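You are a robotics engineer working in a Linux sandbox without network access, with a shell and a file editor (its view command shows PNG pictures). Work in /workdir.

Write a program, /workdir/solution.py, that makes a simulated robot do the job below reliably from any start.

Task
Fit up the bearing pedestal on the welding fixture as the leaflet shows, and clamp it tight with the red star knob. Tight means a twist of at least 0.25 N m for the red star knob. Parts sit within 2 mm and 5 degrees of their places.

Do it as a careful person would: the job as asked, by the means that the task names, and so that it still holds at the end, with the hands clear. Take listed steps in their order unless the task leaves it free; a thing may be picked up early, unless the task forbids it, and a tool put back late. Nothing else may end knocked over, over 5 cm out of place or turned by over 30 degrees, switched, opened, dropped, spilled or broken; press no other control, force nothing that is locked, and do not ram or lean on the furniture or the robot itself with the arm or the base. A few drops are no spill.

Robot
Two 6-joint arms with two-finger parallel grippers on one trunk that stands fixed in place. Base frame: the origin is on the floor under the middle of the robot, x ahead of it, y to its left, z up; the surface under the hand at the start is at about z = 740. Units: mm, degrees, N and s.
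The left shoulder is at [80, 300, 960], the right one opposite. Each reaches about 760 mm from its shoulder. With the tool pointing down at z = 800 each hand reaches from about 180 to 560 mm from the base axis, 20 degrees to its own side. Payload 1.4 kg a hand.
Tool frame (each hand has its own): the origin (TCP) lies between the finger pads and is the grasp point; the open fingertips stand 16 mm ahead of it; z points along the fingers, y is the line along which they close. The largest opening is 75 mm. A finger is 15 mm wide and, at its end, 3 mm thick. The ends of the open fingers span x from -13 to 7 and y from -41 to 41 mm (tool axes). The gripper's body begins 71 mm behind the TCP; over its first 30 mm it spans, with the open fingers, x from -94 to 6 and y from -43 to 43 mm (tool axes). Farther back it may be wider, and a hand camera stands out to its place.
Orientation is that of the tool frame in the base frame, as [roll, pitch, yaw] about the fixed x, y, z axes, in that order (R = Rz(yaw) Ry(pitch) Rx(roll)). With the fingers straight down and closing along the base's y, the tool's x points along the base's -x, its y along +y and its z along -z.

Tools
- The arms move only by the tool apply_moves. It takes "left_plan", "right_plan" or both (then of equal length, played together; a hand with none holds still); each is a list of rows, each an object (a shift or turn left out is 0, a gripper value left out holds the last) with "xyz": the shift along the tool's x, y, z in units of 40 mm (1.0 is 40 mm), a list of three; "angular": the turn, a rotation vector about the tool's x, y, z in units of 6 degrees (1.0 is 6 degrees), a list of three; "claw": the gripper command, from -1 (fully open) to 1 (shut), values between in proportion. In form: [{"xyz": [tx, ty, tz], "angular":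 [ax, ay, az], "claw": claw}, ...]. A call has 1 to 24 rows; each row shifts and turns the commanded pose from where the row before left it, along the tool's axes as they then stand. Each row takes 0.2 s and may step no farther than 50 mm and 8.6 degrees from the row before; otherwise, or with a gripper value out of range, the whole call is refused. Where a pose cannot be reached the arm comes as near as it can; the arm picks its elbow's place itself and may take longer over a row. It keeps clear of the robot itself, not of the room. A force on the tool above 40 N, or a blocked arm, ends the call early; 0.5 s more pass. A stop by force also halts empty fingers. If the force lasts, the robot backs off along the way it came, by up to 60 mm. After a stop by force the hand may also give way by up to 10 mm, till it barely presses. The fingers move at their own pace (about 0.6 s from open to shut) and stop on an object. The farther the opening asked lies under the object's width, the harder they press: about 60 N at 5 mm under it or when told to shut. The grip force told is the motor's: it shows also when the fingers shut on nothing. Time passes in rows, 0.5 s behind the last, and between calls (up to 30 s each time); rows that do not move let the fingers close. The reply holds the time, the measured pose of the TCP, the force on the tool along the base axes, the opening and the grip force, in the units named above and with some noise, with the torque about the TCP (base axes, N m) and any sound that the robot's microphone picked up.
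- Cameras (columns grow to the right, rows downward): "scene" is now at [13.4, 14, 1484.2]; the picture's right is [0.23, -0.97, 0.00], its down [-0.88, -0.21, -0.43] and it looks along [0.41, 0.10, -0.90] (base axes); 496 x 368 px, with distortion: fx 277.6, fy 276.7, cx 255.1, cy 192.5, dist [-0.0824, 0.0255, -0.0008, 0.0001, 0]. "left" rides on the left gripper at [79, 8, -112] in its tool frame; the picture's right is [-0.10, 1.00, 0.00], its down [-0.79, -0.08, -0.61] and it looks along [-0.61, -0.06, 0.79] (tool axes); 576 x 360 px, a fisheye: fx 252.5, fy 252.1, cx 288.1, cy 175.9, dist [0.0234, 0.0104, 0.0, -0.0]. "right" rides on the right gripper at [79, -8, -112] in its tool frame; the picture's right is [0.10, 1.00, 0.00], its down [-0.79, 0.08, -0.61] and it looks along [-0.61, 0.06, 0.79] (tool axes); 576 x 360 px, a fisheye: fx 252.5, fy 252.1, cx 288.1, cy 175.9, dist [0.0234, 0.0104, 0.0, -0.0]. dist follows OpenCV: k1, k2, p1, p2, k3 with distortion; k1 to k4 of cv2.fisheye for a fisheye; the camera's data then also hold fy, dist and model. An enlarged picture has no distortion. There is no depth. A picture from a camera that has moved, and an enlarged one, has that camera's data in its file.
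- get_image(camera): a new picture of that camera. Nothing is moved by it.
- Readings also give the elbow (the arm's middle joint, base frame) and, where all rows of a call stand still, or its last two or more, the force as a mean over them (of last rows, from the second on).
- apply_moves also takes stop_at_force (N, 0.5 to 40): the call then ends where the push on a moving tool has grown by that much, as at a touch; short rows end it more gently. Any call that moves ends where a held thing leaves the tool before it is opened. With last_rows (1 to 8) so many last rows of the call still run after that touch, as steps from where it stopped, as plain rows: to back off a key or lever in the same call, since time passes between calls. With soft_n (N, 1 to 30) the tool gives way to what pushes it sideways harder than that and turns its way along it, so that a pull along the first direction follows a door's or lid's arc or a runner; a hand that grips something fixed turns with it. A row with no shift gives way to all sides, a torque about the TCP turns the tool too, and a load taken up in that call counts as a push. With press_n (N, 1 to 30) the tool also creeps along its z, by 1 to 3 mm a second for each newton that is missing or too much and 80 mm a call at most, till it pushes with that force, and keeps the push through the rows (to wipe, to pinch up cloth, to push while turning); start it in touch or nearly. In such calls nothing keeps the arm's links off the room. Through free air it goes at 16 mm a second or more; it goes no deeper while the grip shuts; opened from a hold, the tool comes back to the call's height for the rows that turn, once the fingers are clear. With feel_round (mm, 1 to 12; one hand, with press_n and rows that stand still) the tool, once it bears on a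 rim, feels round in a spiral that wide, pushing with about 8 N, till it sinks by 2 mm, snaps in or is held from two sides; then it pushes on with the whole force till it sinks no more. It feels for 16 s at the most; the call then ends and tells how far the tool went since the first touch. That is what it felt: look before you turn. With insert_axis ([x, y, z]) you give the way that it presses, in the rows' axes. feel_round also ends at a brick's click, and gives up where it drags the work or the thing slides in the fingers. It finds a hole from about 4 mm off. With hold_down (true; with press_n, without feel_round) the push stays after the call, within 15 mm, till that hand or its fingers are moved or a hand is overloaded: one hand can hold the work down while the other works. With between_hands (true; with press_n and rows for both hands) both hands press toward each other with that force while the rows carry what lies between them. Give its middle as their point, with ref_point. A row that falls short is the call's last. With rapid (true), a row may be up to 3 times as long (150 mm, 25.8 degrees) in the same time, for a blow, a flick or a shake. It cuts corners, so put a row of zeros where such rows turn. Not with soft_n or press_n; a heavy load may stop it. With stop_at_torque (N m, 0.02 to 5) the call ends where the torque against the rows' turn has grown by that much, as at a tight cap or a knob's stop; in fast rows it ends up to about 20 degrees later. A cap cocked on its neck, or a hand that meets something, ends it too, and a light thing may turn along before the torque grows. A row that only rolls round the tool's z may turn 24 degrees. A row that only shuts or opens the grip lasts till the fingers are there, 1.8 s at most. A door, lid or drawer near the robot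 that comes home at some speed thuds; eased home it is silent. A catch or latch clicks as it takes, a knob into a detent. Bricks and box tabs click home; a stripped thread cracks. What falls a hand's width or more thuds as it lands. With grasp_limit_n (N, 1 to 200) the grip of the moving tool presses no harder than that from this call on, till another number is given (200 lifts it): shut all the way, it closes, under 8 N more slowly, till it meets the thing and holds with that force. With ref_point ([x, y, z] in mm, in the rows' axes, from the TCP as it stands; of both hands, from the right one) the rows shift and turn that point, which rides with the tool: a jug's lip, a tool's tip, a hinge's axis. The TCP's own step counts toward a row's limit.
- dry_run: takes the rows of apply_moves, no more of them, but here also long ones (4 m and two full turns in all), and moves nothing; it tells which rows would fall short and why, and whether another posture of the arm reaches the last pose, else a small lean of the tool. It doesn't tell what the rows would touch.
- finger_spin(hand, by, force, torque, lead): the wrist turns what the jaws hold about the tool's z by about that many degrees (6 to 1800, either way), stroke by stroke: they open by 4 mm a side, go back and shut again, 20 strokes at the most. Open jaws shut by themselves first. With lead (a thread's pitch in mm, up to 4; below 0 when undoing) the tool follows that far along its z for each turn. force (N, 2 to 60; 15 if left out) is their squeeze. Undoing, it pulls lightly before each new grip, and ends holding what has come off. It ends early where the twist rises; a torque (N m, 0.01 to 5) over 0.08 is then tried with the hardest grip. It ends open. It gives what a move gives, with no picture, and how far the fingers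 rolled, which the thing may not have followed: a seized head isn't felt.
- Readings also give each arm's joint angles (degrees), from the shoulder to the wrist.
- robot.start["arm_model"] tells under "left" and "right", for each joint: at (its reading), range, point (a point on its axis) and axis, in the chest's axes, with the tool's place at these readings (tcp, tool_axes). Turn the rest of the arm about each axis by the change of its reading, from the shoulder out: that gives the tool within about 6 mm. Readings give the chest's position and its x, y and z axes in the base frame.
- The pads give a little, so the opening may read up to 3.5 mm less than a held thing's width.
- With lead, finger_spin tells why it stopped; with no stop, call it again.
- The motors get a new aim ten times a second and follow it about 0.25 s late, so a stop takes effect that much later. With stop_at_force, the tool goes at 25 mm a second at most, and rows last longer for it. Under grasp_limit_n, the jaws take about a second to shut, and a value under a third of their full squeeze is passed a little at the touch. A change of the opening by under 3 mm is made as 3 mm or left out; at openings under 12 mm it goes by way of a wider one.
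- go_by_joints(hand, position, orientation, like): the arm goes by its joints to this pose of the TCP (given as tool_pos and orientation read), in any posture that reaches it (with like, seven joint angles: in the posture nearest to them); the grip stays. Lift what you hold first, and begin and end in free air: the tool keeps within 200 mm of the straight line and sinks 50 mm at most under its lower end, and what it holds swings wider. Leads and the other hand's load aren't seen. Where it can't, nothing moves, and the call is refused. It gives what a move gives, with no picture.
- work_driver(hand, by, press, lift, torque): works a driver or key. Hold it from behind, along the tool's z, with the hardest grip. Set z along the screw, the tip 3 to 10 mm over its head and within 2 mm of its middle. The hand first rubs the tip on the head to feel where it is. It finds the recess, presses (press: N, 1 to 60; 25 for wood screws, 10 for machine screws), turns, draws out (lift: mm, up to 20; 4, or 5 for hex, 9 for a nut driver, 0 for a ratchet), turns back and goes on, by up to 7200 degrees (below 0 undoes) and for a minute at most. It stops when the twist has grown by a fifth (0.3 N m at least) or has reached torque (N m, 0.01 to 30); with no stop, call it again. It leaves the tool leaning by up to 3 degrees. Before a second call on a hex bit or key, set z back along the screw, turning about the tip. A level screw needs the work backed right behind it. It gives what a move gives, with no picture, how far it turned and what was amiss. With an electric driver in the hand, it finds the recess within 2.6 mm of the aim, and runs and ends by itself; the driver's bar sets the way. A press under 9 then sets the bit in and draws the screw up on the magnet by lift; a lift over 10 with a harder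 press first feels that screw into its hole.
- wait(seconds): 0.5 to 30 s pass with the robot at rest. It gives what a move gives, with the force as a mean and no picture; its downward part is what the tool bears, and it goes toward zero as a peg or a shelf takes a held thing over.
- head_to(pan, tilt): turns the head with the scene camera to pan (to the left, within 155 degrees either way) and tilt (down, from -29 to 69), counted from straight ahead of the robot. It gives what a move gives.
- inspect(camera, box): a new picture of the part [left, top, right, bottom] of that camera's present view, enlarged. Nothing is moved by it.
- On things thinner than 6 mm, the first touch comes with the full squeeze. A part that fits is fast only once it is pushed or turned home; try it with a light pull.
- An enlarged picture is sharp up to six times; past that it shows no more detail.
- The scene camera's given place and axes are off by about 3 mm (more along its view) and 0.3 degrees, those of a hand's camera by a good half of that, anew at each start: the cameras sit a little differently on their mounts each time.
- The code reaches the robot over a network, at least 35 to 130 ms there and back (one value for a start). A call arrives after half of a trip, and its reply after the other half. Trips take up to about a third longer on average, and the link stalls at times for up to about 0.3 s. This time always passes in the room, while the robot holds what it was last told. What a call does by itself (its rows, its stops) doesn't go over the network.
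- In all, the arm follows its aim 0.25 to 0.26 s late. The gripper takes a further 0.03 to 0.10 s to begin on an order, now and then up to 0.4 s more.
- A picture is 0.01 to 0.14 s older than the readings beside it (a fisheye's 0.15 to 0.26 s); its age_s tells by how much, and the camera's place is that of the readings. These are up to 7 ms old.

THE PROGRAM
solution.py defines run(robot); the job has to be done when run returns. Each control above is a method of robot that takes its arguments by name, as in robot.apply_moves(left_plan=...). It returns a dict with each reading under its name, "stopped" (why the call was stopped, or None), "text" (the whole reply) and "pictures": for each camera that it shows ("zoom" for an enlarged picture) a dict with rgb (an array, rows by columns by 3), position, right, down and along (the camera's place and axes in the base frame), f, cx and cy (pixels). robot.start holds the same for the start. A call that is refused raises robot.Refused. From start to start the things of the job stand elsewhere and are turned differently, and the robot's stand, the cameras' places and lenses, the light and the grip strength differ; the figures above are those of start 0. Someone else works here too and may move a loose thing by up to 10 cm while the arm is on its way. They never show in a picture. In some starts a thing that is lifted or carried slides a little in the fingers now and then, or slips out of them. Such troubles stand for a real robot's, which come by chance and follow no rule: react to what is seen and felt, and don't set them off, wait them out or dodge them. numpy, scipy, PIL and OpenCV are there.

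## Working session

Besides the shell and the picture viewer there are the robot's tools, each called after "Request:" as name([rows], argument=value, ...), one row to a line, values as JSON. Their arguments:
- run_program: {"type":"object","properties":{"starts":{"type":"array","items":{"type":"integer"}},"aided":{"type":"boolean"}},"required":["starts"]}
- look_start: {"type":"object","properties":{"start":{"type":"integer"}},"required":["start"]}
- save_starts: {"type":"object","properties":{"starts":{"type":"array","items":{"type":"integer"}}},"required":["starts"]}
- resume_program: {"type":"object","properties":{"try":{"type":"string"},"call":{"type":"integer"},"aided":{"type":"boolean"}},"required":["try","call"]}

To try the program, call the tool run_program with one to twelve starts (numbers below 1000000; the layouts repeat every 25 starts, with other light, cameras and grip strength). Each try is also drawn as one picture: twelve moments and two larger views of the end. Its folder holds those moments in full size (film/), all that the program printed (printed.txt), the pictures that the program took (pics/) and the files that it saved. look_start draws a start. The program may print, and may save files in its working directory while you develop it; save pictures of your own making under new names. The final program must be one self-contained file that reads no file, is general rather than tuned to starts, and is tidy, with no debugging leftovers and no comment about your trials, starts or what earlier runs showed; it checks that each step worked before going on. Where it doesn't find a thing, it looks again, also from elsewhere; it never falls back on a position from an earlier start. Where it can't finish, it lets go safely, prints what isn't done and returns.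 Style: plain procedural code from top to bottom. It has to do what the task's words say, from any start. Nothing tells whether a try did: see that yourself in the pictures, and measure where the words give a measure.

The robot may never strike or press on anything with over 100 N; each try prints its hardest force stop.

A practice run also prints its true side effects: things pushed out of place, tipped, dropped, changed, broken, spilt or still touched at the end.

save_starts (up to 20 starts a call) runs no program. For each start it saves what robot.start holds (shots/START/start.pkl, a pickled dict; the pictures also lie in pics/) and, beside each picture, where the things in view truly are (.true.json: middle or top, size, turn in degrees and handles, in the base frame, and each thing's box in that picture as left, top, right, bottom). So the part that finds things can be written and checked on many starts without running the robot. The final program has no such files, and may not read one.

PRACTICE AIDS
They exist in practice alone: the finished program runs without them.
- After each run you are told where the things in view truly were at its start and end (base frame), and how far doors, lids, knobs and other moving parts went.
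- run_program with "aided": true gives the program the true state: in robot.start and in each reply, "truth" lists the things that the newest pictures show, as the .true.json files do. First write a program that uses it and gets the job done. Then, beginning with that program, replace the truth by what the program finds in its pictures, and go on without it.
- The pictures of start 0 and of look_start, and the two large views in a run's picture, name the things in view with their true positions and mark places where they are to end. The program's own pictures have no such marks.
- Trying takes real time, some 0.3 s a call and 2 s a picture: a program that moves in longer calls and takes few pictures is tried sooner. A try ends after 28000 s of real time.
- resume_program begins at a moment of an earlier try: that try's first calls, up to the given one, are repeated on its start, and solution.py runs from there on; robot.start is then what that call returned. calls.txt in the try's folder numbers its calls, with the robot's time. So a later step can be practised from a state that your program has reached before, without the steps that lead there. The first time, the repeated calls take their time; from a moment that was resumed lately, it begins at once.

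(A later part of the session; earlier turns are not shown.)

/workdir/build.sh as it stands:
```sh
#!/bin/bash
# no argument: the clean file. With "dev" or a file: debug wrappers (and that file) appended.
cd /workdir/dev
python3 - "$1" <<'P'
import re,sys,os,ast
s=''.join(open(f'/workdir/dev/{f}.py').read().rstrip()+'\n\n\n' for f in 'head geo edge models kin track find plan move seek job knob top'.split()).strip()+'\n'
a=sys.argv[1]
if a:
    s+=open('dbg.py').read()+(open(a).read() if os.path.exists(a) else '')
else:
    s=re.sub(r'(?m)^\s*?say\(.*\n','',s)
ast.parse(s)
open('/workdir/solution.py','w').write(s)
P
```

```bash
cd /workdir; cat dev/move.py dev/knob.py
```

```text
# ---------------------------------------------------------------- moving and looking

STILL = [{}, {}]
JOINT_STEPS = np.array([6, 4, 4, 6, 7, 8])
# Ways in which a part may have moved unseen: anyhow, and over the edge of its tabs.
UNSETTLED = spread_of(2.0, 3.0)
LEANING = spread_of(0.1, (6, 0.1, 0.1), pose((0, 0, 5.5)))


def aim_of(hand):
    """The joint readings that the arm would show if nothing held it back."""
    return arms[hand]["joints"] if arms[hand]["aim"] is None else arms[hand]["aim"]


def steer(robot, hand, way, touching=False, **options):
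    """Takes the arm's aim through these joint readings and lets it come to rest. Tells why it stopped early."""
    tools = [tool_at(hand, q) for q in [aim_of(hand), *way]]
    steps = [step_between(A, B) for A, B in zip(tools, tools[1:])]
    rows = [{"xyz": (s[:3] / 40).tolist(), "angular": (s[3:] / 6).tolist()} for s in steps]
    for k in range(0, len(rows), 22):
        last = k + 22 >= len(rows)
        try:
            reply = robot.apply_moves(**{hand + "_plan": rows[k:k + 22] + STILL * last}, **options)
        except robot.Refused as refusal:
            raise Setback(f"a move of the {hand} arm was refused") from refusal
        take_in(reply, None if reply["stopped"] else {hand: way[k:k + 22]})
        if reply["stopped"]:
            break
    if any(word in (reply["stopped"] or "") for word in ("force", "blocked")):
        balked.append(true_tool(hand))
    arms[hand].update(aim=way[-1] if touching and not reply["stopped"] else None, parked=False)
    return reply["stopped"]


def leaned(hand, T, point=np.eye(4)):
    """A pose for a frame that rides with the tool, tipped outward as far as the arm needs to reach it."""
    tries = tipped(hand, T, np.arange(30.0))
    room = joints_to_reach(hand, tries @ inv(point))[1]
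    return tries[np.argmax(np.minimum(room, 2.0) - 0.01 * np.arange(30))]


def line_between(A, B, pace):
    """Poses along a straight line from A to B, so many millimetres apart."""
    d = gap(A, B)
    n = int(max(norm(d[:3]) / pace, norm(d[3:]) / 5)) + 1
    return [shifted(A, d * k / n) for k in range(1, n + 1)]


def line_to(hand, goals, pace):
    """Joint readings that take the arm's aim straight to each goal in turn."""
    corners = [true_tool(hand, aim_of(hand)), *goals]
    poses = [leaned(hand, T) for A, B in zip(corners, corners[1:]) for T in line_between(A, B, pace)]
    return list(joints_to_reach(hand, np.array(poses))[0])


def eased(hand, way, pace=30.0):
    """The way on from the arm's aim, cut into rows that start and end gently."""
    way = np.array([aim_of(hand), *way])
    tools = [tool_at(hand, q) for q in way]
    steps = np.array([gap(A, B) for A, B in zip(tools, tools[1:])])
    effort = np.max([norm(steps[:, :3], axis=1) / pace, norm(steps[:, 3:], axis=1) / 6.5,
                     (np.abs(np.diff(way, axis=0)) / JOINT_STEPS).max(1)], axis=0)
    done, marks = np.r_[0, np.cumsum(effort + 1e-6)], [0.0]
    while marks[-1] < done[-1]:
        marks.append(marks[-1] + min(1, 0.5 + 0.4 * marks[-1], 0.25 + 0.25 * (done[-1] - marks[-1])))
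    return list(np.column_stack([np.interp(marks[1:], done, column) for column in way.T]))


def glide(robot, hand, goal, pace=10.0, touching=False):
    if steer(robot, hand, eased(hand, line_to(hand, [goal], 5), pace), touching):
        raise Setback(f"the {hand} hand met something")


def set_opening(robot, hand, opening, **options):
    take_in(robot.apply_moves(**{hand + "_plan": [{"claw": float(1 - opening / 37.5)}] + STILL}, **options))


def travel(robot, hand, goal, opening=None):
    """Goes straight up, across at a height that clears everything, and straight down to the goal."""
    arm, start = arms[hand], true_tool(hand)
    if opening is None and norm(gap(start, goal)[[0, 1, 3, 4, 5]]) < 12:
        return glide(robot, hand, goal)
    heights = np.maximum(widened(height_map(), 14), TABLE + (50 if len(where) == len(THINGS) else 80))
    points = hand_points(round(max(arm["opening"], opening or 0)))
    if arm["holds"]:
        e = np.vstack([solid["edges"] for solid in placed(MODEL[arm["holds"]], where[arm["holds"]])])
        points = np.vstack([points, e[:, :3], (e[:, :3] + e[:, 3:6]) / 2])
    crossings = []
    for level in np.arange(min(start[2, 3], goal[2, 3]), 1060, 12):
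        up, over = (raised(T, max(level - T[2, 3], 0)) for T in (start, goal))
        ends = [joints_to_reach(hand, leaned(hand, T))[0].clip(JOINT_LOW + 2, JOINT_HIGH - 2) for T in (up, over)]
        way = np.linspace(*ends, int(np.abs(ends[1] - ends[0]).max() / 2) + 2)
        crossings.append((headroom(heights, np.array([true_tool(hand, q) for q in way]), points).min(), up, way))
        if crossings[-1][0] > 18:
            break
    _, up, way = max(crossings, key=lambda crossing: crossing[0])
    if up[2, 3] > start[2, 3] + 3:
        glide(robot, hand, up, 20)
    if opening is not None:
        set_opening(robot, hand, opening)
    if steer(robot, hand, eased(hand, way)):
        raise Setback(f"the {hand} arm was stopped on its way")
    if norm(gap(true_tool(hand), goal)[:3]) > 6:
        glide(robot, hand, goal, 14)


def park(robot, hand):
    if not arms[hand]["parked"]:
        travel(robot, hand, tool_pose((90, 640 * SIDE[hand], 1000), 85 * SIDE[hand], 10))
        arms[hand]["parked"] = True


def close_up(robot, camera, lens, eye, points):
    """An enlarged picture of these points."""
    uv = project(lens, carry(inv(eye), points))
    size = np.array(lens["rgb"].shape[1::-1]) - 1.0
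    middle, half = (uv.min(0) + uv.max(0)) / 2, np.maximum(np.ptp(uv, axis=0) / 2, 45)
    middle = middle.clip(45, size - 45)
    box = np.r_[np.maximum(middle - half, 0), np.minimum(middle + half, size)]
    return robot.inspect(camera=camera, box=box.round().tolist())["pictures"]["zoom"]


def faces(hand, name):
    """Whether a thing is near, and well within the view of that hand's camera."""
    P = carry(inv(true_camera(hand)), place_of(name)[:3, 3])
    return norm(P) < 450 and P[2] > 0.5 * norm(P) and abs(P[1]) < 0.7 * norm(P)


def look(robot, hand, upsets=None, focus=None, least=0.5):
    """Takes pictures with a hand's camera and fits the large things in view, then those named in upsets.

    Each name comes with the way in which the thing may have moved. Tells for each whether it is there."""
    arm = arms[hand]
    for _ in range(2):
        pics = [robot.get_image(camera=hand)["pictures"][hand]]
        found = [observe(hand, name, pics) for name in ("fixture", "rack") if name in where and faces(hand, name)]
        if any(found) or False not in found:
            break
        take_in(robot.wait(seconds=0.5))
    if not upsets:
        return {}
    if focus is None:
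        focus = np.vstack([outline_of(name, place_of(name), 10) for name in upsets])
    pics.insert(0, close_up(robot, hand, arm["lens"], true_camera(hand), focus))
    if arm["holds"] in upsets:
        name = arm["holds"]
        doubt[SLOT[name], SLOT[name]] += roundly(name, spread_of(0.2, (0.3, 0.7, 0.3), inv(where[name])))
    return {name: observe(hand, name, pics, upset, least) for name, upset in upsets.items()}


def level_axes(name, T):
    """The frame, within a thing in the pose T, that lies at its middle and is level."""
    return pose(middle_of(name, FLAT), T[:3, :3].T)


def shoved(name):
    """How a thing may have moved along what it lies on."""
    return spread_of((3, 3, 0.1), (0.1, 0.1, 3), level_axes(name, where[name]))


def sliding(name):
    """How a held part may have moved: slid down, and swung about the line between the fingers."""
    return spread_of((0.7, 0.7, 4), 1.0, level_axes(name, place_of(name))) + spread_of(1.0, (1, 5, 1), inv(where[name]))


def viewpoints(hands, points, solids):
    """Hands and tool poses from which a camera shows most of these points: the best from each of several sides."""
    spot, heights, views = points.mean(0), widened(height_map(), 15), {}
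    for hand, swing, tilt, distance in itertools.product(hands, (0, -60, 60), (0, -20, 20), (110, 150, 200, 260)):
        heading = np.degrees(np.arctan2(spot[1] - 300 * SIDE[hand], spot[0] - 60))
        ahead = pose((0, 0, distance))
        T = leaned(hand, tool_pose(spot, heading + swing, tilt), ahead) @ inv(ahead)
        if joints_to_reach(hand, T)[1] > 1 and headroom(heights, T[None], hand_points(75))[0] > 25:
            eye = T @ arms[hand]["mount"]
            steep = -unit(spot - eye[:3, 3])[2]
            merit = 1 - hidden(solids + STAND, eye[:3, 3], points).mean() - distance / 500 - 2 * abs(steep - 0.93)
            views[hand, swing] = max(views.get((hand, swing), (-np.inf,)), (merit, hand, T), key=lambda view: view[0])
    return [view[1:] for view in sorted(views.values(), key=lambda view: -view[0])]


def take_view(robot, hand, T):
    park(robot, OTHER[hand])
    travel(robot, hand, T, 75)


def make_out(robot, hand, name, upset):
    """Looks at a thing that is not held, if need be from another side. Forgets it if it is not there."""
    if look(robot, hand, {name: upset}, least=0.56)[name]:
        return
    for _, T in viewpoints([hand], carry(where[name], edge_points(MODEL[name], 10)), solids_except(name))[:2]:
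        travel(robot, hand, T)
        if look(robot, hand, {name: upset}, least=0.56)[name]:
            return
    forget(name)
    raise Setback(f"the {name} is not where it was")


def calibrate(robot, hand):
    """Finds the camera's mount from the fingers, and the arm's errors from views of the fixture."""
    arm = arms[hand]
    set_opening(robot, hand, 60)
    shoulder = np.array([60, 300 * SIDE[hand], 950])
    toward = (where["fixture"][:3, 3] - shoulder) * (1, 1, 0)
    heading = np.degrees(np.arctan2(toward[1], toward[0]))
    for k, (back, swing, tilt) in enumerate(((170, 0, 15), (110, -40, 30), (110, 40, 0))):
        spot = shoulder + unit(toward) * min(norm(toward) - back, 420 + 2 * tilt)
        travel(robot, hand, tool_pose(spot, heading + swing, tilt))
        if k == 0:
            tips = carry(true_tool(hand), [(0, -50, 25), (0, 50, 25), (0, -50, -25), (0, 50, -25)])
            pic = close_up(robot, hand, arm["lens"], true_camera(hand), tips)
            seen_as, _, share = locate([pic], fingers(arm["opening"])[:5] + fingers(arm["opening"])[6:11], inv(arm["mount"]),
                                       spread_of(2.2, 0.12, arm["mount"]), placed(CARRIAGE, inv(arm["mount"])))
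            if share > 0.4:
                arm["mount"] = inv(seen_as)
        look(robot, hand)
# ---------------------------------------------------------------- the knob

# The twist to tighten to, in N m as read: the task's 0.25 with room for the friction in the readings.
TWIST = 0.7


def turn_knob(robot, hand, angle, pace, sink=0.0, **options):
    """Turns the held knob clockwise about the stud."""
    axis, start = where["fixture"], true_tool(hand, aim_of(hand))
    n = int(np.ceil(angle / pace))
    poses = [raised(axis @ flat_pose(0, 0, 0, -angle * k / n) @ inv(axis) @ start, -sink * k / n) for k in range(1, n + 1)]
    return steer(robot, hand, list(joints_to_reach(hand, np.array(poses))[0]), touching=True, **options)


def knob_height(hand):
    return height_over(place_of("knob"), where["fixture"] @ SEATS["knob"]) + GIVE * arms[hand]["force"][2]


def holds_fast(robot, hand):
    """Tries the knob with a light pull."""
    low = knob_height(hand)
    for _ in range(8):
        steer(robot, hand, line_to(hand, [raised(true_tool(hand, aim_of(hand)), 3)], 3), touching=True)
        say('  pull', round(low, 1), round(knob_height(hand), 1), arms[hand]['force'])
        if knob_height(hand) > low + 5:
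            return False
        if arms[hand]["force"][2] < -10:
            break
    return True


def start_knob(robot, plan):
    """Sets the knob on the stud and turns it till the thread has taken."""
    hand, rim = plan["hand"], RIMS["knob"][0]
    for _ in range(5):
        travel(robot, hand, raised(plan["target"], rim + 16) @ inv(where["knob"]))
        target = sight(robot, hand, rim)
        work_down(robot, hand, where["knob"], target, rim, rim + 4.5)
        target = sight(robot, hand, rim)
        line_up(robot, hand, where["knob"], raised(target, rim + 4), 0.7)
        work_down(robot, hand, where["knob"], target, rim, rim - 6)
        say('  on stud', knob_height(hand), gap(place_of("knob"), target))
        turn_knob(robot, hand, 60, 4, 1.0)
        if holds_fast(robot, hand):
            return
    raise Setback("the knob's thread would not take")


def plan_stroke(hands):
    """The grip on the knob from which one of these hands can turn it farthest and best, and how far that is."""
    options, maps = [g for g in GRIPS["knob"] if g["opening"] > 60], clearance_maps("knob")
    cost = np.array([access(hand, where["knob"] @ ALL_ROUND, options, 0, maps) for hand in hands])
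    worst = np.maximum.accumulate([np.roll(cost, k, 1)[:, ::6] for k in range(13)])
    merit = np.minimum(np.arange(13), np.arange(13) / 2 + 3)[:, None, None, None] - worst - [g["cost"] for g in options]
    merit[0] = -np.inf
    if not np.isfinite(merit.max()):
        raise Setback("the knob cannot be turned")
    steps, h, start, k = np.unravel_index(merit.argmax(), merit.shape)
    return dict(options[k], hand=hands[h], tool=ALL_ROUND[6 * start] @ options[k]["tool"], angle=10.0 * steps)


def tighten(robot, hand):
    """Turns on in small steps. Tells whether the knob holds against a firm twist and lags behind the aim."""
    firm = 0
    for _ in range(12):
        turn_knob(robot, hand, 3, 1)
        lag = gap(true_tool(hand, aim_of(hand)), true_tool(hand))[5]
        say('    twist', arms[hand]['torque'], 'lag', round(lag, 1))
        firm = firm + 1 if arms[hand]["torque"][2] > TWIST and lag > 2.5 else 0
        if firm == 2:
            return True
    return False


def screw_down(robot):
    """Turns the knob, stroke by stroke, till it is tight."""
    plan = plan_stroke(list(SIDE))
    hand = plan["hand"]
    park(robot, OTHER[hand])
    travel(robot, hand, raised(where["knob"] @ plan["tool"], 30), plan["opening"])
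    make_out(robot, hand, "knob", UNSETTLED)
    travel(robot, hand, raised(where["knob"] @ plan["tool"], 20))
    line_up(robot, hand, np.eye(4), raised(where["knob"] @ plan["tool"], 20), 3.0)
    for stroke in range(60):
        if stroke % 2 == 0 and not look(robot, hand, {"fixture": None, "knob": spread_of((0.1, 0.1, 1), (0.1, 0.1, 8))})["knob"]:
            raise Setback("the knob does not show on the stud")
        glide(robot, hand, where["knob"] @ plan["tool"])
        line_up(robot, hand, np.eye(4), where["knob"] @ plan["tool"], 1.5)
        say('  stroke', stroke, hand, 'h', round(misfit("knob")[1], 2), describe(true_tool(hand)), plan['angle'])
        height, before = where["knob"][2, 3], yaw_of(where["knob"])
        take_hold(robot, "knob", plan)
        stopped = turn_knob(robot, hand, plan["angle"], 5, plan["angle"] / 240, stop_at_torque=0.35)
        if stopped and tighten(robot, hand):
            withdraw(robot, hand)
            if misfit("knob")[1] > 3:
                raise Setback("the knob binds before it bears on the pad")
            return
        let_go(robot, hand)
        yaw = yaw_of(where["knob"])
        T = flat_pose(*where["fixture"][:2, 3], height - (before - yaw) % 360 / 240, yaw)
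        believe("knob", T, spread_of((0.3, 0.3, 0.5), (0.3, 0.3, 2)))
        plan = plan_stroke([hand])
    raise Setback("the knob would not come tight")
```

```bash
cd /workdir; ./build.sh; python3 -c "import ast;ast.parse(open('solution.py').read())"; grep -n "say\|pickle\|open(" solution.py; wc -l solution.py; sed -n 1,30p solution.py; python3 -m pyflakes solution.py 2>&1 | head
```

```text
2113 solution.py
"""Fits up the bearing pedestal on the welding fixture and clamps it with the star knob."""


import collections
import functools
import itertools

import cv2
import numpy as np
from numpy.linalg import norm
from scipy.spatial.transform import Rotation


class Setback(Exception):
    """A step did not work out, and can be tried again."""


class Impasse(Exception):
    """The job cannot go on."""


# ---------------------------------------------------------------- poses


def turn(vector):
    """Rotation matrix of a rotation vector in degrees."""
    return cv2.Rodrigues(np.radians(np.array(vector, float)))[0]


def turn_vector(R):
python3.13: No module named pyflakes
```

Request:
run_program(starts=[100,101,102,103,104,105,106,107,108,109], aided=false)

```text
start 100: the program ran to its end; ended at 1312 s after 767 calls; force stops 0; side effects: none; picture: runs/036_start100/film.png
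truly, at the start (base frame, mm): locating pin middle [285.0, 225.0, 762.0], turned -144.0 degrees; locating pin middle [634.0, -228.0, 762.0], turned 142.0 degrees; foot plate middle [440.0, 299.0, 763.0], turned -116.0 degrees; top plate middle [526.0, 257.0, 763.0], turned -116.0 degrees; side plate middle [489.0, -224.0, 774.0], turned -86.0 degrees; cross web middle [397.0, -230.0, 769.0], turned -86.0 degrees; side plate middle [535.0, -221.0, 774.0], turned -86.0 degrees; cross web middle [443.0, -227.0, 769.0], turned -86.0 degrees; turned boss middle [304.0, 439.0, 751.0], turned -27.0 degrees; copper clamp pad middle [323.0, 367.0, 745.0], turned 9.0 degrees; red star knob middle [323.0, -31.0, 753.0], turned -131.0 degrees; plate rest middle [483.0, 278.0, 750.0], turned -116.0 degrees; plate holder middle [466.0, -225.0, 749.0], turned -86.0 degrees; pin holder middle [315.0, -205.0, 751.0], turned -90.0 degrees; new tip middle [380.0, 490.0, 767.0], turned -90.0 degrees; tip holder middle [380.0, 490.0, 747.0], turned -90.0 degrees
truly, at the end (base frame, mm): locating pin middle [470.0, 90.0, 781.0], turned 16.0 degrees; foot plate middle [470.0, 40.0, 789.0], turned 90.0 degrees; top plate middle [471.0, 41.0, 843.0], turned 89.0 degrees; side plate middle [452.0, 41.0, 816.0], turned -90.0 degrees; cross web middle [470.0, 13.0, 816.0], turned 0.0 degrees; side plate middle [488.0, 40.0, 816.0], turned -90.0 degrees; cross web middle [470.0, 67.0, 816.0], turned -1.0 degrees; turned boss middle [471.0, 40.0, 851.0], turned -157.0 degrees; copper clamp pad middle [470.0, 39.0, 867.0], turned -111.0 degrees; red star knob middle [470.0, 40.0, 885.0], turned -100.0 degrees; rusty flat bar middle [65.0, -692.0, 826.0], turned -88.0 degrees; rusty flat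 bar middle [137.0, -689.0, 826.0], turned -88.0 degrees; rusty flat bar middle [-7.0, -691.0, 826.0], turned -86.0 degrees; rusty flat bar middle [207.0, -691.0, 826.0], turned -93.0 degrees; gas nozzle middle [380.0, 640.0, 856.0], turned -90.0 degrees; dull steel handle middle [127.0, -952.0, 870.0], turned -73.0 degrees
The pedestal is fitted up and clamped.

start 101: the program ran to its end; ended at 1428 s after 814 calls; force stops 0; side effects: none; picture: runs/036_start101/film.png
truly, at the start (base frame, mm): locating pin middle [237.0, -295.0, 762.0], turned 57.0 degrees; locating pin middle [566.0, -109.0, 762.0], turned 118.0 degrees; foot plate middle [373.0, 215.0, 763.0], turned -66.0 degrees; top plate middle [461.0, 253.0, 763.0], turned -66.0 degrees; side plate middle [556.0, -285.0, 774.0], turned -85.0 degrees; cross web middle [464.0, -293.0, 769.0], turned -85.0 degrees; side plate middle [602.0, -281.0, 774.0], turned -85.0 degrees; cross web middle [510.0, -289.0, 769.0], turned -85.0 degrees; turned boss middle [255.0, 280.0, 751.0], turned -19.0 degrees; copper clamp pad middle [574.0, 132.0, 745.0], turned 94.0 degrees; red star knob middle [351.0, -51.0, 753.0], turned -177.0 degrees; plate rest middle [417.0, 234.0, 750.0], turned -66.0 degrees; pin holder middle [315.0, -255.0, 751.0], turned -90.0 degrees; new tip middle [380.0, 440.0, 767.0], turned -90.0 degrees; plate holder middle [533.0, -287.0, 749.0], turned -85.0 degrees; tip holder middle [380.0, 440.0, 747.0], turned -90.0 degrees
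truly, at the end (base frame, mm): locating pin middle [470.0, 40.0, 781.0], turned -150.0 degrees; foot plate middle [470.0, -9.0, 789.0], turned -90.0 degrees; top plate middle [470.0, -10.0, 843.0], turned -91.0 degrees; side plate middle [452.0, -9.0, 816.0], turned -90.0 degrees; cross web middle [471.0, -37.0, 816.0], turned 0.0 degrees; side plate middle [488.0, -9.0, 816.0], turned -90.0 degrees; cross web middle [471.0, 18.0, 816.0], turned 0.0 degrees; turned boss middle [470.0, -9.0, 851.0], turned -78.0 degrees; copper clamp pad middle [470.0, -11.0, 867.0], turned 54.0 degrees; red star knob middle [470.0, -10.0, 885.0], turned -171.0 degrees; rusty flat bar middle [65.0, -742.0, 826.0], turned -88.0 degrees; rusty flat bar middle [137.0, -739.0, 826.0], turned -88.0 degrees; rusty flat bar middle [-7.0, -741.0, 826.0], turned -86.0 degrees; rusty flat bar middle [207.0, -741.0, 826.0], turned -93.0 degrees; gas nozzle middle [380.0, 590.0, 856.0], turned -90.0 degrees; dull steel handle middle [127.0, -1002.0, 870.0], turned -73.0 degrees
Trying again: the knob is not where it was.
The pedestal is fitted up and clamped.

start 102: the program ran to its end; ended at 1644 s after 955 calls; force stops 0; side effects: none; picture: runs/036_start102/film.png
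truly, at the start (base frame, mm): locating pin middle [348.0, -413.0, 762.0], turned 132.0 degrees; locating pin middle [337.0, -106.0, 762.0], turned 115.0 degrees; foot plate middle [453.0, 272.0, 763.0], turned -70.0 degrees; top plate middle [544.0, 305.0, 763.0], turned -70.0 degrees; side plate middle [544.0, -271.0, 774.0], turned -96.0 degrees; cross web middle [452.0, -261.0, 769.0], turned -96.0 degrees; side plate middle [590.0, -276.0, 774.0], turned -96.0 degrees; cross web middle [498.0, -266.0, 769.0], turned -96.0 degrees; turned boss middle [308.0, 248.0, 751.0], turned -155.0 degrees; copper clamp pad middle [622.0, 113.0, 745.0], turned 56.0 degrees; red star knob middle [627.0, -83.0, 753.0], turned 52.0 degrees; pin holder middle [365.0, -255.0, 751.0], turned -90.0 degrees; plate rest middle [499.0, 288.0, 750.0], turned -70.0 degrees; new tip middle [430.0, 440.0, 767.0], turned -90.0 degrees; plate holder middle [521.0, -268.0, 749.0], turned -96.0 degrees; tip holder middle [430.0, 440.0, 747.0], turned -90.0 degrees
truly, at the end (base frame, mm): locating pin middle [520.0, 40.0, 781.0], turned 150.0 degrees; foot plate middle [520.0, -9.0, 789.0], turned -90.0 degrees; top plate middle [521.0, -10.0, 843.0], turned -91.0 degrees; side plate middle [502.0, -9.0, 816.0], turned -90.0 degrees; cross web middle [520.0, -37.0, 816.0], turned -1.0 degrees; side plate middle [538.0, -10.0, 816.0], turned -91.0 degrees; cross web middle [520.0, 17.0, 816.0], turned -1.0 degrees; turned boss middle [521.0, -10.0, 851.0], turned 114.0 degrees; copper clamp pad middle [520.0, -10.0, 867.0], turned 15.0 degrees; red star knob middle [520.0, -10.0, 885.0], turned 15.0 degrees; rusty flat bar middle [115.0, -742.0, 826.0], turned -88.0 degrees; rusty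 flat bar middle [43.0, -741.0, 826.0], turned -86.0 degrees; rusty flat bar middle [187.0, -739.0, 826.0], turned -88.0 degrees; rusty flat bar middle [257.0, -741.0, 826.0], turned -93.0 degrees; gas nozzle middle [430.0, 590.0, 856.0], turned -90.0 degrees; dull steel handle middle [177.0, -1002.0, 870.0], turned -73.0 degrees
Trying again: the left hand met something.
The first pin has slipped out of the fingers.
The pedestal is fitted up and clamped.

start 103: the program ran to its end; ended at 1628 s after 971 calls; force stops 0; side effects: none; picture: runs/036_start103/film.png
truly, at the start (base frame, mm): locating pin middle [394.0, -405.0, 762.0], turned 170.0 degrees; locating pin middle [272.0, -118.0, 762.0], turned 60.0 degrees; foot plate middle [367.0, 245.0, 763.0], turned -64.0 degrees; top plate middle [453.0, 287.0, 763.0], turned -64.0 degrees; side plate middle [539.0, -280.0, 774.0], turned -120.0 degrees; cross web middle [460.0, -234.0, 769.0], turned -120.0 degrees; side plate middle [579.0, -303.0, 774.0], turned -120.0 degrees; cross web middle [500.0, -257.0, 769.0], turned -120.0 degrees; turned boss middle [564.0, 217.0, 751.0], turned -54.0 degrees; copper clamp pad middle [306.0, 63.0, 745.0], turned 129.0 degrees; red star knob middle [292.0, -13.0, 753.0], turned 155.0 degrees; plate rest middle [410.0, 266.0, 750.0], turned -64.0 degrees; pin holder middle [315.0, -255.0, 751.0], turned -90.0 degrees; new tip middle [380.0, 440.0, 767.0], turned -90.0 degrees; plate holder middle [520.0, -269.0, 749.0], turned -120.0 degrees; tip holder middle [380.0, 440.0, 747.0], turned -90.0 degrees
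truly, at the end (base frame, mm): locating pin middle [470.0, -60.0, 781.0], turned 130.0 degrees; locating pin middle [470.0, 40.0, 781.0], turned 60.0 degrees; foot plate middle [470.0, -9.0, 789.0], turned -90.0 degrees; top plate middle [470.0, -10.0, 843.0], turned -90.0 degrees; side plate middle [452.0, -10.0, 816.0], turned -90.0 degrees; cross web middle [470.0, -37.0, 816.0], turned 0.0 degrees; cross web middle [471.0, 17.0, 816.0], turned 0.0 degrees; turned boss middle [470.0, -10.0, 851.0], turned -84.0 degrees; copper clamp pad middle [471.0, -10.0, 867.0], turned 110.0 degrees; red star knob middle [470.0, -10.0, 885.0], turned 65.0 degrees; rusty flat bar middle [65.0, -742.0, 826.0], turned -88.0 degrees; rusty flat bar middle [137.0, -739.0, 826.0], turned -88.0 degrees; rusty flat bar middle [-7.0, -741.0, 826.0], turned -86.0 degrees; rusty flat bar middle [207.0, -741.0, 826.0], turned -93.0 degrees; gas nozzle middle [380.0, 590.0, 856.0], turned -90.0 degrees; dull steel handle middle [127.0, -1002.0, 870.0], turned -73.0 degrees
Trying again: the left hand met something.
The foot plate has slipped out of the fingers.
The pedestal is fitted up and clamped.

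start 104: the program ran to its end; ended at 1644 s after 976 calls; force stops 0; side effects: none; picture: runs/036_start104/film.png
truly, at the start (base frame, mm): locating pin middle [364.0, -178.0, 762.0], turned 43.0 degrees; locating pin middle [567.0, -224.0, 762.0], turned 8.0 degrees; foot plate middle [420.0, 220.0, 763.0], turned -72.0 degrees; top plate middle [512.0, 249.0, 763.0], turned -72.0 degrees; side plate middle [511.0, -352.0, 774.0], turned -110.0 degrees; cross web middle [425.0, -320.0, 769.0], turned -110.0 degrees; side plate middle [555.0, -368.0, 774.0], turned -110.0 degrees; cross web middle [468.0, -336.0, 769.0], turned -110.0 degrees; turned boss middle [588.0, 93.0, 751.0], turned -40.0 degrees; copper clamp pad middle [568.0, 8.0, 745.0], turned -159.0 degrees; red star knob middle [255.0, 175.0, 753.0], turned -66.0 degrees; new tip middle [380.0, 390.0, 767.0], turned -90.0 degrees; pin holder middle [315.0, -305.0, 751.0], turned -90.0 degrees; tip holder middle [380.0, 390.0, 747.0], turned -90.0 degrees; plate rest middle [466.0, 234.0, 750.0], turned -72.0 degrees; plate holder middle [490.0, -344.0, 749.0], turned -110.0 degrees
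truly, at the end (base frame, mm): locating pin middle [470.0, -9.0, 781.0], turned 78.0 degrees; foot plate middle [470.0, -60.0, 789.0], turned -90.0 degrees; top plate middle [470.0, -60.0, 843.0], turned -90.0 degrees; side plate middle [451.0, -59.0, 816.0], turned -90.0 degrees; cross web middle [469.0, -86.0, 816.0], turned 0.0 degrees; side plate middle [487.0, -59.0, 816.0], turned -90.0 degrees; cross web middle [469.0, -32.0, 816.0], turned 0.0 degrees; turned boss middle [470.0, -60.0, 851.0], turned 99.0 degrees; copper clamp pad middle [470.0, -61.0, 867.0], turned 32.0 degrees; red star knob middle [470.0, -60.0, 885.0], turned -170.0 degrees; rusty flat bar middle [65.0, -792.0, 826.0], turned -88.0 degrees; rusty flat bar middle [137.0, -789.0, 826.0], turned -88.0 degrees; rusty flat bar middle [-7.0, -791.0, 826.0], turned -86.0 degrees; rusty flat bar middle [207.0, -791.0, 826.0], turned -93.0 degrees; gas nozzle middle [380.0, 540.0, 856.0], turned -90.0 degrees; dull steel handle middle [127.0, -1052.0, 870.0], turned -73.0 degrees
Trying again: the left hand met something.
The boss has slipped out of the fingers.
The pedestal is fitted up and clamped.

start 105: the program ran to its end; ended at 1469 s after 865 calls; force stops 0; side effects: none; picture: runs/036_start105/film.png
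truly, at the start (base frame, mm): locating pin middle [233.0, -127.0, 762.0], turned 179.0 degrees; locating pin middle [283.0, -341.0, 762.0], turned -92.0 degrees; foot plate middle [424.0, -43.0, 763.0], turned -105.0 degrees; top plate middle [517.0, -68.0, 763.0], turned -105.0 degrees; side plate middle [507.0, -519.0, 774.0], turned -84.0 degrees; cross web middle [415.0, -528.0, 769.0], turned -84.0 degrees; side plate middle [553.0, -514.0, 774.0], turned -84.0 degrees; cross web middle [461.0, -523.0, 769.0], turned -84.0 degrees; turned boss middle [602.0, -118.0, 751.0], turned -98.0 degrees; copper clamp pad middle [589.0, -192.0, 745.0], turned 12.0 degrees; red star knob middle [375.0, 106.0, 753.0], turned -118.0 degrees; burnt tip middle [380.0, 340.0, 869.0], turned -90.0 degrees; gas nozzle middle [380.0, 340.0, 856.0], turned -90.0 degrees; new tip middle [380.0, 190.0, 767.0], turned -90.0 degrees; pin holder middle [315.0, -505.0, 751.0], turned -90.0 degrees; tip holder middle [380.0, 190.0, 747.0], turned -90.0 degrees
truly, at the end (base frame, mm): locating pin middle [470.0, -310.0, 781.0], turned 21.0 degrees; locating pin middle [470.0, -210.0, 781.0], turned -112.0 degrees; foot plate middle [470.0, -261.0, 789.0], turned -90.0 degrees; top plate middle [471.0, -260.0, 843.0], turned -90.0 degrees; side plate middle [453.0, -261.0, 816.0], turned -90.0 degrees; cross web middle [471.0, -288.0, 816.0], turned 0.0 degrees; side plate middle [489.0, -261.0, 816.0], turned -90.0 degrees; cross web middle [471.0, -234.0, 816.0], turned 0.0 degrees; turned boss middle [471.0, -260.0, 851.0], turned -108.0 degrees; copper clamp pad middle [470.0, -260.0, 867.0], turned 31.0 degrees; red star knob middle [470.0, -260.0, 885.0], turned 176.0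 degrees; pin holder middle [315.0, -505.0, 751.0], turned -90.0 degrees; rusty flat bar middle [137.0, -989.0, 826.0], turned -88.0 degrees; rusty flat bar middle [65.0, -992.0, 826.0], turned -88.0 degrees; rusty flat bar middle [207.0, -991.0, 826.0], turned -93.0 degrees; gas nozzle middle [380.0, 340.0, 856.0], turned -90.0 degrees
Trying again: the second pin is not where it was.
The pedestal is fitted up and clamped.

start 106: the program ran to its end; ended at 1732 s after 1028 calls; force stops 0; side effects: none; picture: runs/036_start106/film.png
truly, at the start (base frame, mm): locating pin middle [468.0, 48.0, 762.0], turned 55.0 degrees; locating pin middle [487.0, -398.0, 762.0], turned -125.0 degrees; foot plate middle [562.0, 246.0, 763.0], turned -127.0 degrees; top plate middle [639.0, 188.0, 763.0], turned -127.0 degrees; side plate middle [573.0, -295.0, 774.0], turned -87.0 degrees; cross web middle [481.0, -300.0, 769.0], turned -87.0 degrees; side plate middle [618.0, -293.0, 774.0], turned -87.0 degrees; cross web middle [527.0, -298.0, 769.0], turned -87.0 degrees; turned boss middle [366.0, 27.0, 751.0], turned 106.0 degrees; copper clamp pad middle [412.0, -192.0, 745.0], turned -76.0 degrees; red star knob middle [415.0, 123.0, 753.0], turned -89.0 degrees; pin holder middle [415.0, -305.0, 751.0], turned -90.0 degrees; new tip middle [480.0, 390.0, 767.0], turned -90.0 degrees; tip holder middle [480.0, 390.0, 747.0], turned -90.0 degrees; plate holder middle [550.0, -297.0, 749.0], turned -87.0 degrees; gas nozzle middle [480.0, 540.0, 856.0], turned -90.0 degrees
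truly, at the end (base frame, mm): locating pin middle [570.0, -10.0, 781.0], turned 15.0 degrees; locating pin middle [570.0, -110.0, 781.0], turned -75.0 degrees; foot plate middle [570.0, -59.0, 789.0], turned 90.0 degrees; top plate middle [570.0, -59.0, 843.0], turned -90.0 degrees; side plate middle [552.0, -59.0, 816.0], turned -90.0 degrees; cross web middle [570.0, -87.0, 816.0], turned 0.0 degrees; side plate middle [588.0, -59.0, 816.0], turned -90.0 degrees; cross web middle [570.0, -33.0, 816.0], turned 0.0 degrees; turned boss middle [571.0, -60.0, 851.0], turned 55.0 degrees; copper clamp pad middle [571.0, -60.0, 867.0], turned -7.0 degrees; red star knob middle [570.0, -60.0, 885.0], turned -102.0 degrees; rusty flat bar middle [93.0, -791.0, 826.0], turned -86.0 degrees; rusty flat bar middle [165.0, -792.0, 826.0], turned -88.0 degrees; rusty flat bar middle [237.0, -789.0, 826.0], turned -88.0 degrees; rusty flat bar middle [307.0, -791.0, 826.0], turned -93.0 degrees; gas nozzle middle [480.0, 540.0, 856.0], turned -90.0 degrees
Trying again: the right hand met something.
The foot plate has slipped out of the fingers.
The pedestal is fitted up and clamped.

start 107: the program ran to its end; ended at 471 s after 276 calls; force stops 5, the hardest at 40 N; side effects: none; picture: runs/036_start107/film.png
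truly, at the start (base frame, mm): locating pin middle [341.0, -107.0, 762.0], turned -98.0 degrees; locating pin middle [292.0, -309.0, 762.0], turned -36.0 degrees; foot plate middle [511.0, 263.0, 763.0], turned -94.0 degrees; top plate middle [607.0, 256.0, 763.0], turned -94.0 degrees; side plate middle [579.0, -267.0, 774.0], turned -119.0 degrees; cross web middle [499.0, -223.0, 769.0], turned -119.0 degrees; side plate middle [620.0, -290.0, 774.0], turned -119.0 degrees; cross web middle [539.0, -245.0, 769.0], turned -119.0 degrees; turned boss middle [400.0, -60.0, 751.0], turned 37.0 degrees; copper clamp pad middle [470.0, 141.0, 745.0], turned -105.0 degrees; red star knob middle [358.0, 140.0, 753.0], turned -111.0 degrees; pin holder middle [365.0, -255.0, 751.0], turned -90.0 degrees; new tip middle [430.0, 440.0, 767.0], turned -90.0 degrees; tip holder middle [430.0, 440.0, 747.0], turned -90.0 degrees; plate holder middle [559.0, -256.0, 749.0], turned -119.0 degrees; plate rest middle [559.0, 260.0, 750.0], turned -94.0 degrees
truly, at the end (base frame, mm): locating pin middle [520.0, 40.0, 781.0], turned -129.0 degrees; locating pin middle [520.0, -60.0, 781.0], turned 123.0 degrees; foot plate middle [520.0, -10.0, 789.0], turned -90.0 degrees; top plate middle [607.0, 256.0, 763.0], turned -94.0 degrees; side plate middle [579.0, -267.0, 774.0], turned -119.0 degrees; cross web middle [499.0, -223.0, 769.0], turned -119.0 degrees; side plate middle [562.0, -25.0, 790.0], turned -92.0 degrees; cross web middle [539.0, -245.0, 769.0], turned -119.0 degrees; turned boss middle [400.0, -60.0, 751.0], turned 37.0 degrees; copper clamp pad middle [470.0, 141.0, 745.0], turned -105.0 degrees; red star knob middle [358.0, 140.0, 753.0], turned -111.0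 degrees; rusty flat bar middle [115.0, -742.0, 826.0], turned -88.0 degrees; rusty flat bar middle [43.0, -741.0, 826.0], turned -86.0 degrees; rusty flat bar middle [187.0, -739.0, 826.0], turned -88.0 degrees; rusty flat bar middle [257.0, -741.0, 826.0], turned -93.0 degrees; gas nozzle middle [430.0, 590.0, 856.0], turned -90.0 degrees
Trying again: the right hand met something.
Trying again: the right hand met something.
Trying again: the right hand met something.
Trying again: the right hand met something.
Trying again: the right hand met something.
Trying again: the right hand met something.
Giving up: the hands cannot be freed.
Not done: first side plate, second side plate, first web, second web, top plate, boss, pad, knob, tightening.

start 108: the program ran to its end; ended at 1300 s after 773 calls; force stops 0; side effects: none; picture: runs/036_start108/film.png
truly, at the start (base frame, mm): locating pin middle [295.0, -191.0, 762.0], turned 85.0 degrees; locating pin middle [460.0, -100.0, 762.0], turned 178.0 degrees; foot plate middle [424.0, 245.0, 763.0], turned -90.0 degrees; top plate middle [520.0, 246.0, 763.0], turned -90.0 degrees; side plate middle [586.0, -223.0, 774.0], turned -89.0 degrees; cross web middle [494.0, -225.0, 769.0], turned -89.0 degrees; side plate middle [632.0, -222.0, 774.0], turned -89.0 degrees; cross web middle [540.0, -224.0, 769.0], turned -89.0 degrees; turned boss middle [332.0, 215.0, 751.0], turned 113.0 degrees; copper clamp pad middle [603.0, 399.0, 745.0], turned 64.0 degrees; red star knob middle [402.0, 399.0, 753.0], turned -176.0 degrees; plate rest middle [472.0, 245.0, 750.0], turned -90.0 degrees; pin holder middle [365.0, -205.0, 751.0], turned -90.0 degrees; new tip middle [430.0, 490.0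, 767.0], turned -90.0 degrees; plate holder middle [563.0, -223.0, 749.0], turned -89.0 degrees; tip holder middle [430.0, 490.0, 747.0], turned -90.0 degrees
truly, at the end (base frame, mm): locating pin middle [520.0, 90.0, 781.0], turned 66.0 degrees; locating pin middle [520.0, -10.0, 781.0], turned 138.0 degrees; foot plate middle [520.0, 41.0, 789.0], turned -90.0 degrees; top plate middle [520.0, 41.0, 843.0], turned -90.0 degrees; side plate middle [502.0, 40.0, 816.0], turned -90.0 degrees; cross web middle [520.0, 13.0, 816.0], turned -1.0 degrees; cross web middle [520.0, 67.0, 816.0], turned 0.0 degrees; turned boss middle [520.0, 41.0, 851.0], turned 173.0 degrees; copper clamp pad middle [520.0, 40.0, 867.0], turned 24.0 degrees; red star knob middle [520.0, 40.0, 885.0], turned 69.0 degrees; rusty flat bar middle [115.0, -692.0, 826.0], turned -88.0 degrees; rusty flat bar middle [43.0, -691.0, 826.0], turned -86.0 degrees; rusty flat bar middle [187.0, -689.0, 826.0], turned -88.0 degrees; rusty flat bar middle [257.0, -691.0, 826.0], turned -93.0 degrees; dull steel handle middle [177.0, -952.0, 870.0], turned -73.0 degrees; dull steel handle middle [248.0, -940.0, 870.0], turned 168.0 degrees
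The pedestal is fitted up and clamped.

start 109: the program ran to its end; ended at 1540 s after 934 calls; force stops 0; side effects: none; picture: runs/036_start109/film.png
truly, at the start (base frame, mm): locating pin middle [266.0, -118.0, 762.0], turned -16.0 degrees; locating pin middle [662.0, -327.0, 762.0], turned 95.0 degrees; foot plate middle [555.0, 177.0, 763.0], turned -92.0 degrees; top plate middle [651.0, 174.0, 763.0], turned -92.0 degrees; side plate middle [527.0, -347.0, 774.0], turned -80.0 degrees; cross web middle [436.0, -362.0, 769.0], turned -80.0 degrees; side plate middle [572.0, -339.0, 774.0], turned -80.0 degrees; cross web middle [482.0, -355.0, 769.0], turned -80.0 degrees; turned boss middle [410.0, -53.0, 751.0], turned 145.0 degrees; copper clamp pad middle [383.0, -153.0, 745.0], turned -86.0 degrees; red star knob middle [318.0, 88.0, 753.0], turned -80.0 degrees; new tip middle [430.0, 340.0, 767.0], turned -90.0 degrees; tip holder middle [430.0, 340.0, 747.0], turned -90.0 degrees; pin holder middle [365.0, -355.0, 751.0], turned -90.0 degrees; plate holder middle [504.0, -351.0, 749.0], turned -80.0 degrees; burnt tip middle [430.0, 490.0, 869.0], turned -90.0 degrees
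truly, at the end (base frame, mm): locating pin middle [520.0, -60.0, 781.0], turned -27.0 degrees; foot plate middle [520.0, -109.0, 789.0], turned -90.0 degrees; top plate middle [520.0, -110.0, 843.0], turned -90.0 degrees; side plate middle [503.0, -110.0, 816.0], turned -90.0 degrees; cross web middle [521.0, -137.0, 816.0], turned 0.0 degrees; side plate middle [539.0, -110.0, 816.0], turned -90.0 degrees; cross web middle [521.0, -83.0, 816.0], turned 0.0 degrees; turned boss middle [520.0, -110.0, 851.0], turned 155.0 degrees; copper clamp pad middle [520.0, -110.0, 867.0], turned -146.0 degrees; red star knob middle [520.0, -110.0, 885.0], turned -172.0 degrees; rusty flat bar middle [115.0, -842.0, 826.0], turned -88.0 degrees; rusty flat bar middle [43.0, -841.0, 826.0], turned -86.0 degrees; rusty flat bar middle [187.0, -839.0, 826.0], turned -88.0 degrees; rusty flat bar middle [257.0, -841.0, 826.0], turned -93.0 degrees; gas nozzle middle [430.0, 490.0, 856.0], turned -90.0 degrees
The pedestal is fitted up and clamped.
```

View /workdir/runs/036_start107/film.png

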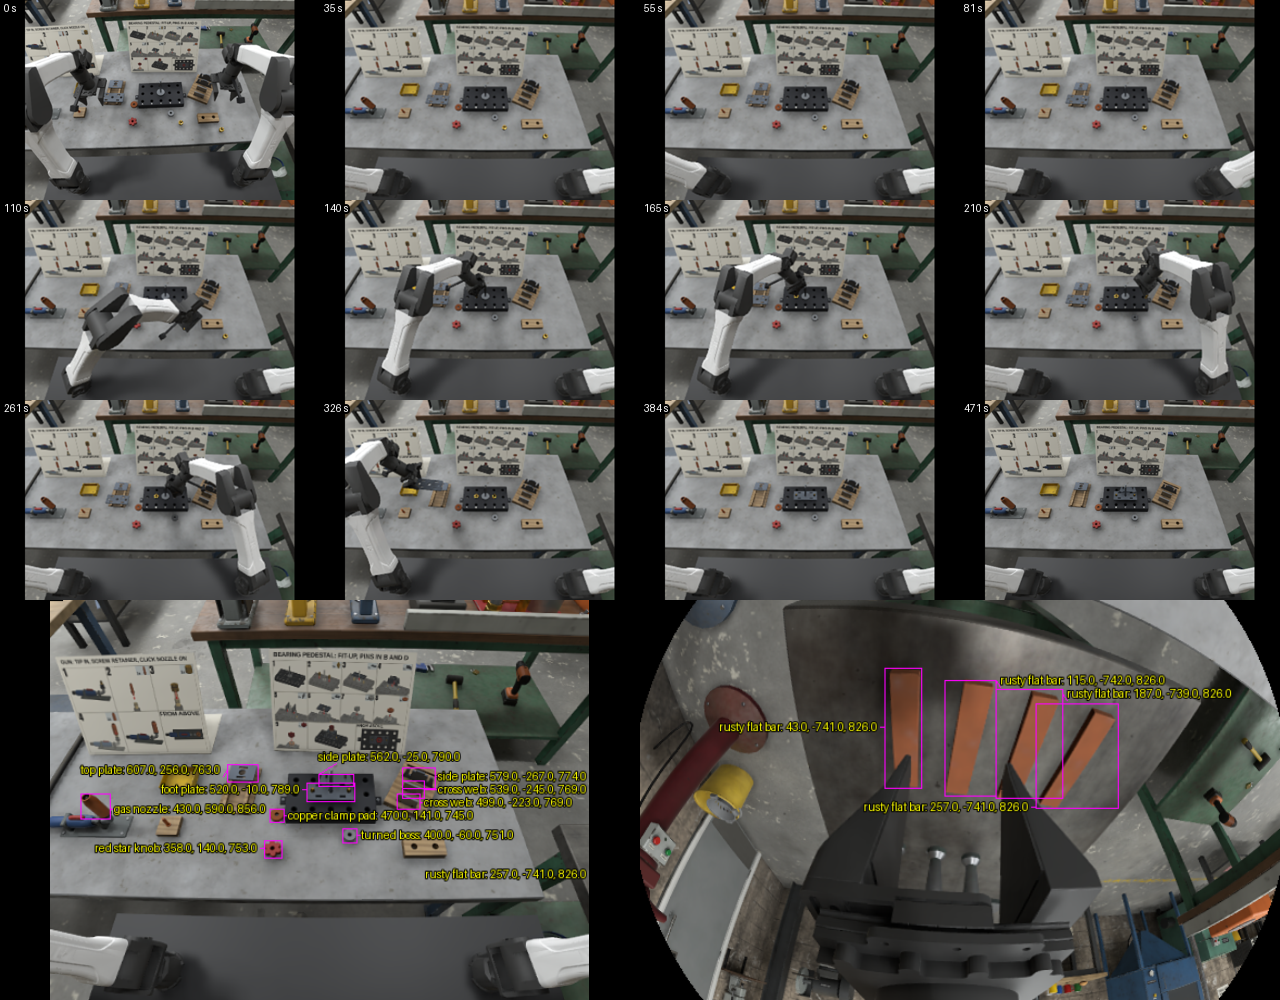

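```bash
cd /workdir; cp solution.py /workdir/clean_036.py; cp -r dev dev_036; ls runs/036_start107 runs/036_start107/film; ls runs/036_start107/pics | tail -40; tail -75 runs/036_start107/calls.txt | cut -c1-220
```

```text
runs/036_start107:
calls.txt
film
film.png
pics
printed.txt
solution.py

runs/036_start107/film:
00_0s.png
01_35s.png
02_55s.png
03_81s.png
04_110s.png
05_140s.png
06_165s.png
07_210s.png
08_261s.png
09_326s.png
10_384s.png
11_471s.png
222_left.json
222_left.png
223_zoom.json
223_zoom.png
228_left.json
228_left.png
229_zoom.json
229_zoom.png
237_left.json
237_left.png
238_zoom.json
238_zoom.png
252_left.json
252_left.png
253_zoom.json
253_zoom.png
257_left.json
257_left.png
258_zoom.json
258_zoom.png
261_left.json
261_left.png
262_zoom.json
262_zoom.png
271_right.json
271_right.png
272_zoom.json
272_zoom.png
274_right.json
274_right.png
275_zoom.json
275_zoom.png
288_right.json
288_right.png
289_zoom.json
289_zoom.png
293_right.json
293_right.png
294_zoom.json
294_zoom.png
202 340.6 s apply_moves
203 341.9 s apply_moves
204 342.0 s get_image
205 342.1 s inspect
206 343.8 s apply_moves
207 345.0 s apply_moves
208 346.4 s apply_moves
209 348.1 s apply_moves
210 350.1 s apply_moves
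211 351.9 s apply_moves
212 353.9 s apply_moves
213 356.0 s apply_moves
214 358.0 s apply_moves
215 360.0 s apply_moves
216 362.0 s apply_moves
217 362.1 s get_image
218 362.3 s inspect
219 364.4 s apply_moves
220 366.4 s apply_moves
221 368.0 s apply_moves
222 368.1 s get_image
223 368.3 s inspect
224 370.1 s apply_moves
225 373.6 s apply_moves
226 373.7 s get_image
227 373.8 s inspect
228 376.0 s apply_moves
229 381.1 s apply_moves
230 384.3 s apply_moves
231 385.7 s apply_moves
232 387.0 s apply_moves
233 392.0 s apply_moves
234 394.2 s apply_moves
235 394.4 s get_image
236 394.5 s inspect
237 396.8 s apply_moves
238 396.9 s get_image
239 397.0 s inspect
240 399.0 s apply_moves
241 400.4 s apply_moves
242 401.6 s apply_moves
243 402.8 s apply_moves
244 404.2 s apply_moves
245 405.9 s apply_moves
246 407.5 s apply_moves
247 409.3 s apply_moves
248 410.7 s apply_moves
249 412.1 s apply_moves
250 415.4 s apply_moves
251 415.5 s get_image
252 415.6 s inspect
253 419.6 s apply_moves
254 423.2 s apply_moves
255 426.3 s apply_moves
256 426.4 s get_image
257 426.6 s inspect
258 428.8 s apply_moves
259 431.4 s wait
260 433.0 s apply_moves
261 435.6 s wait
262 437.3 s apply_moves
263 439.9 s wait
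264 441.7 s apply_moves
265 444.4 s wait
266 446.1 s apply_moves
267 448.8 s wait
268 450.8 s apply_moves
269 452.4 s apply_moves
270 454.0 s apply_moves
271 455.5 s apply_moves
272 456.7 s apply_moves
273 459.1 s apply_moves
274 461.9 s apply_moves
275 466.9 s apply_moves
276 470.7 s apply_moves
```

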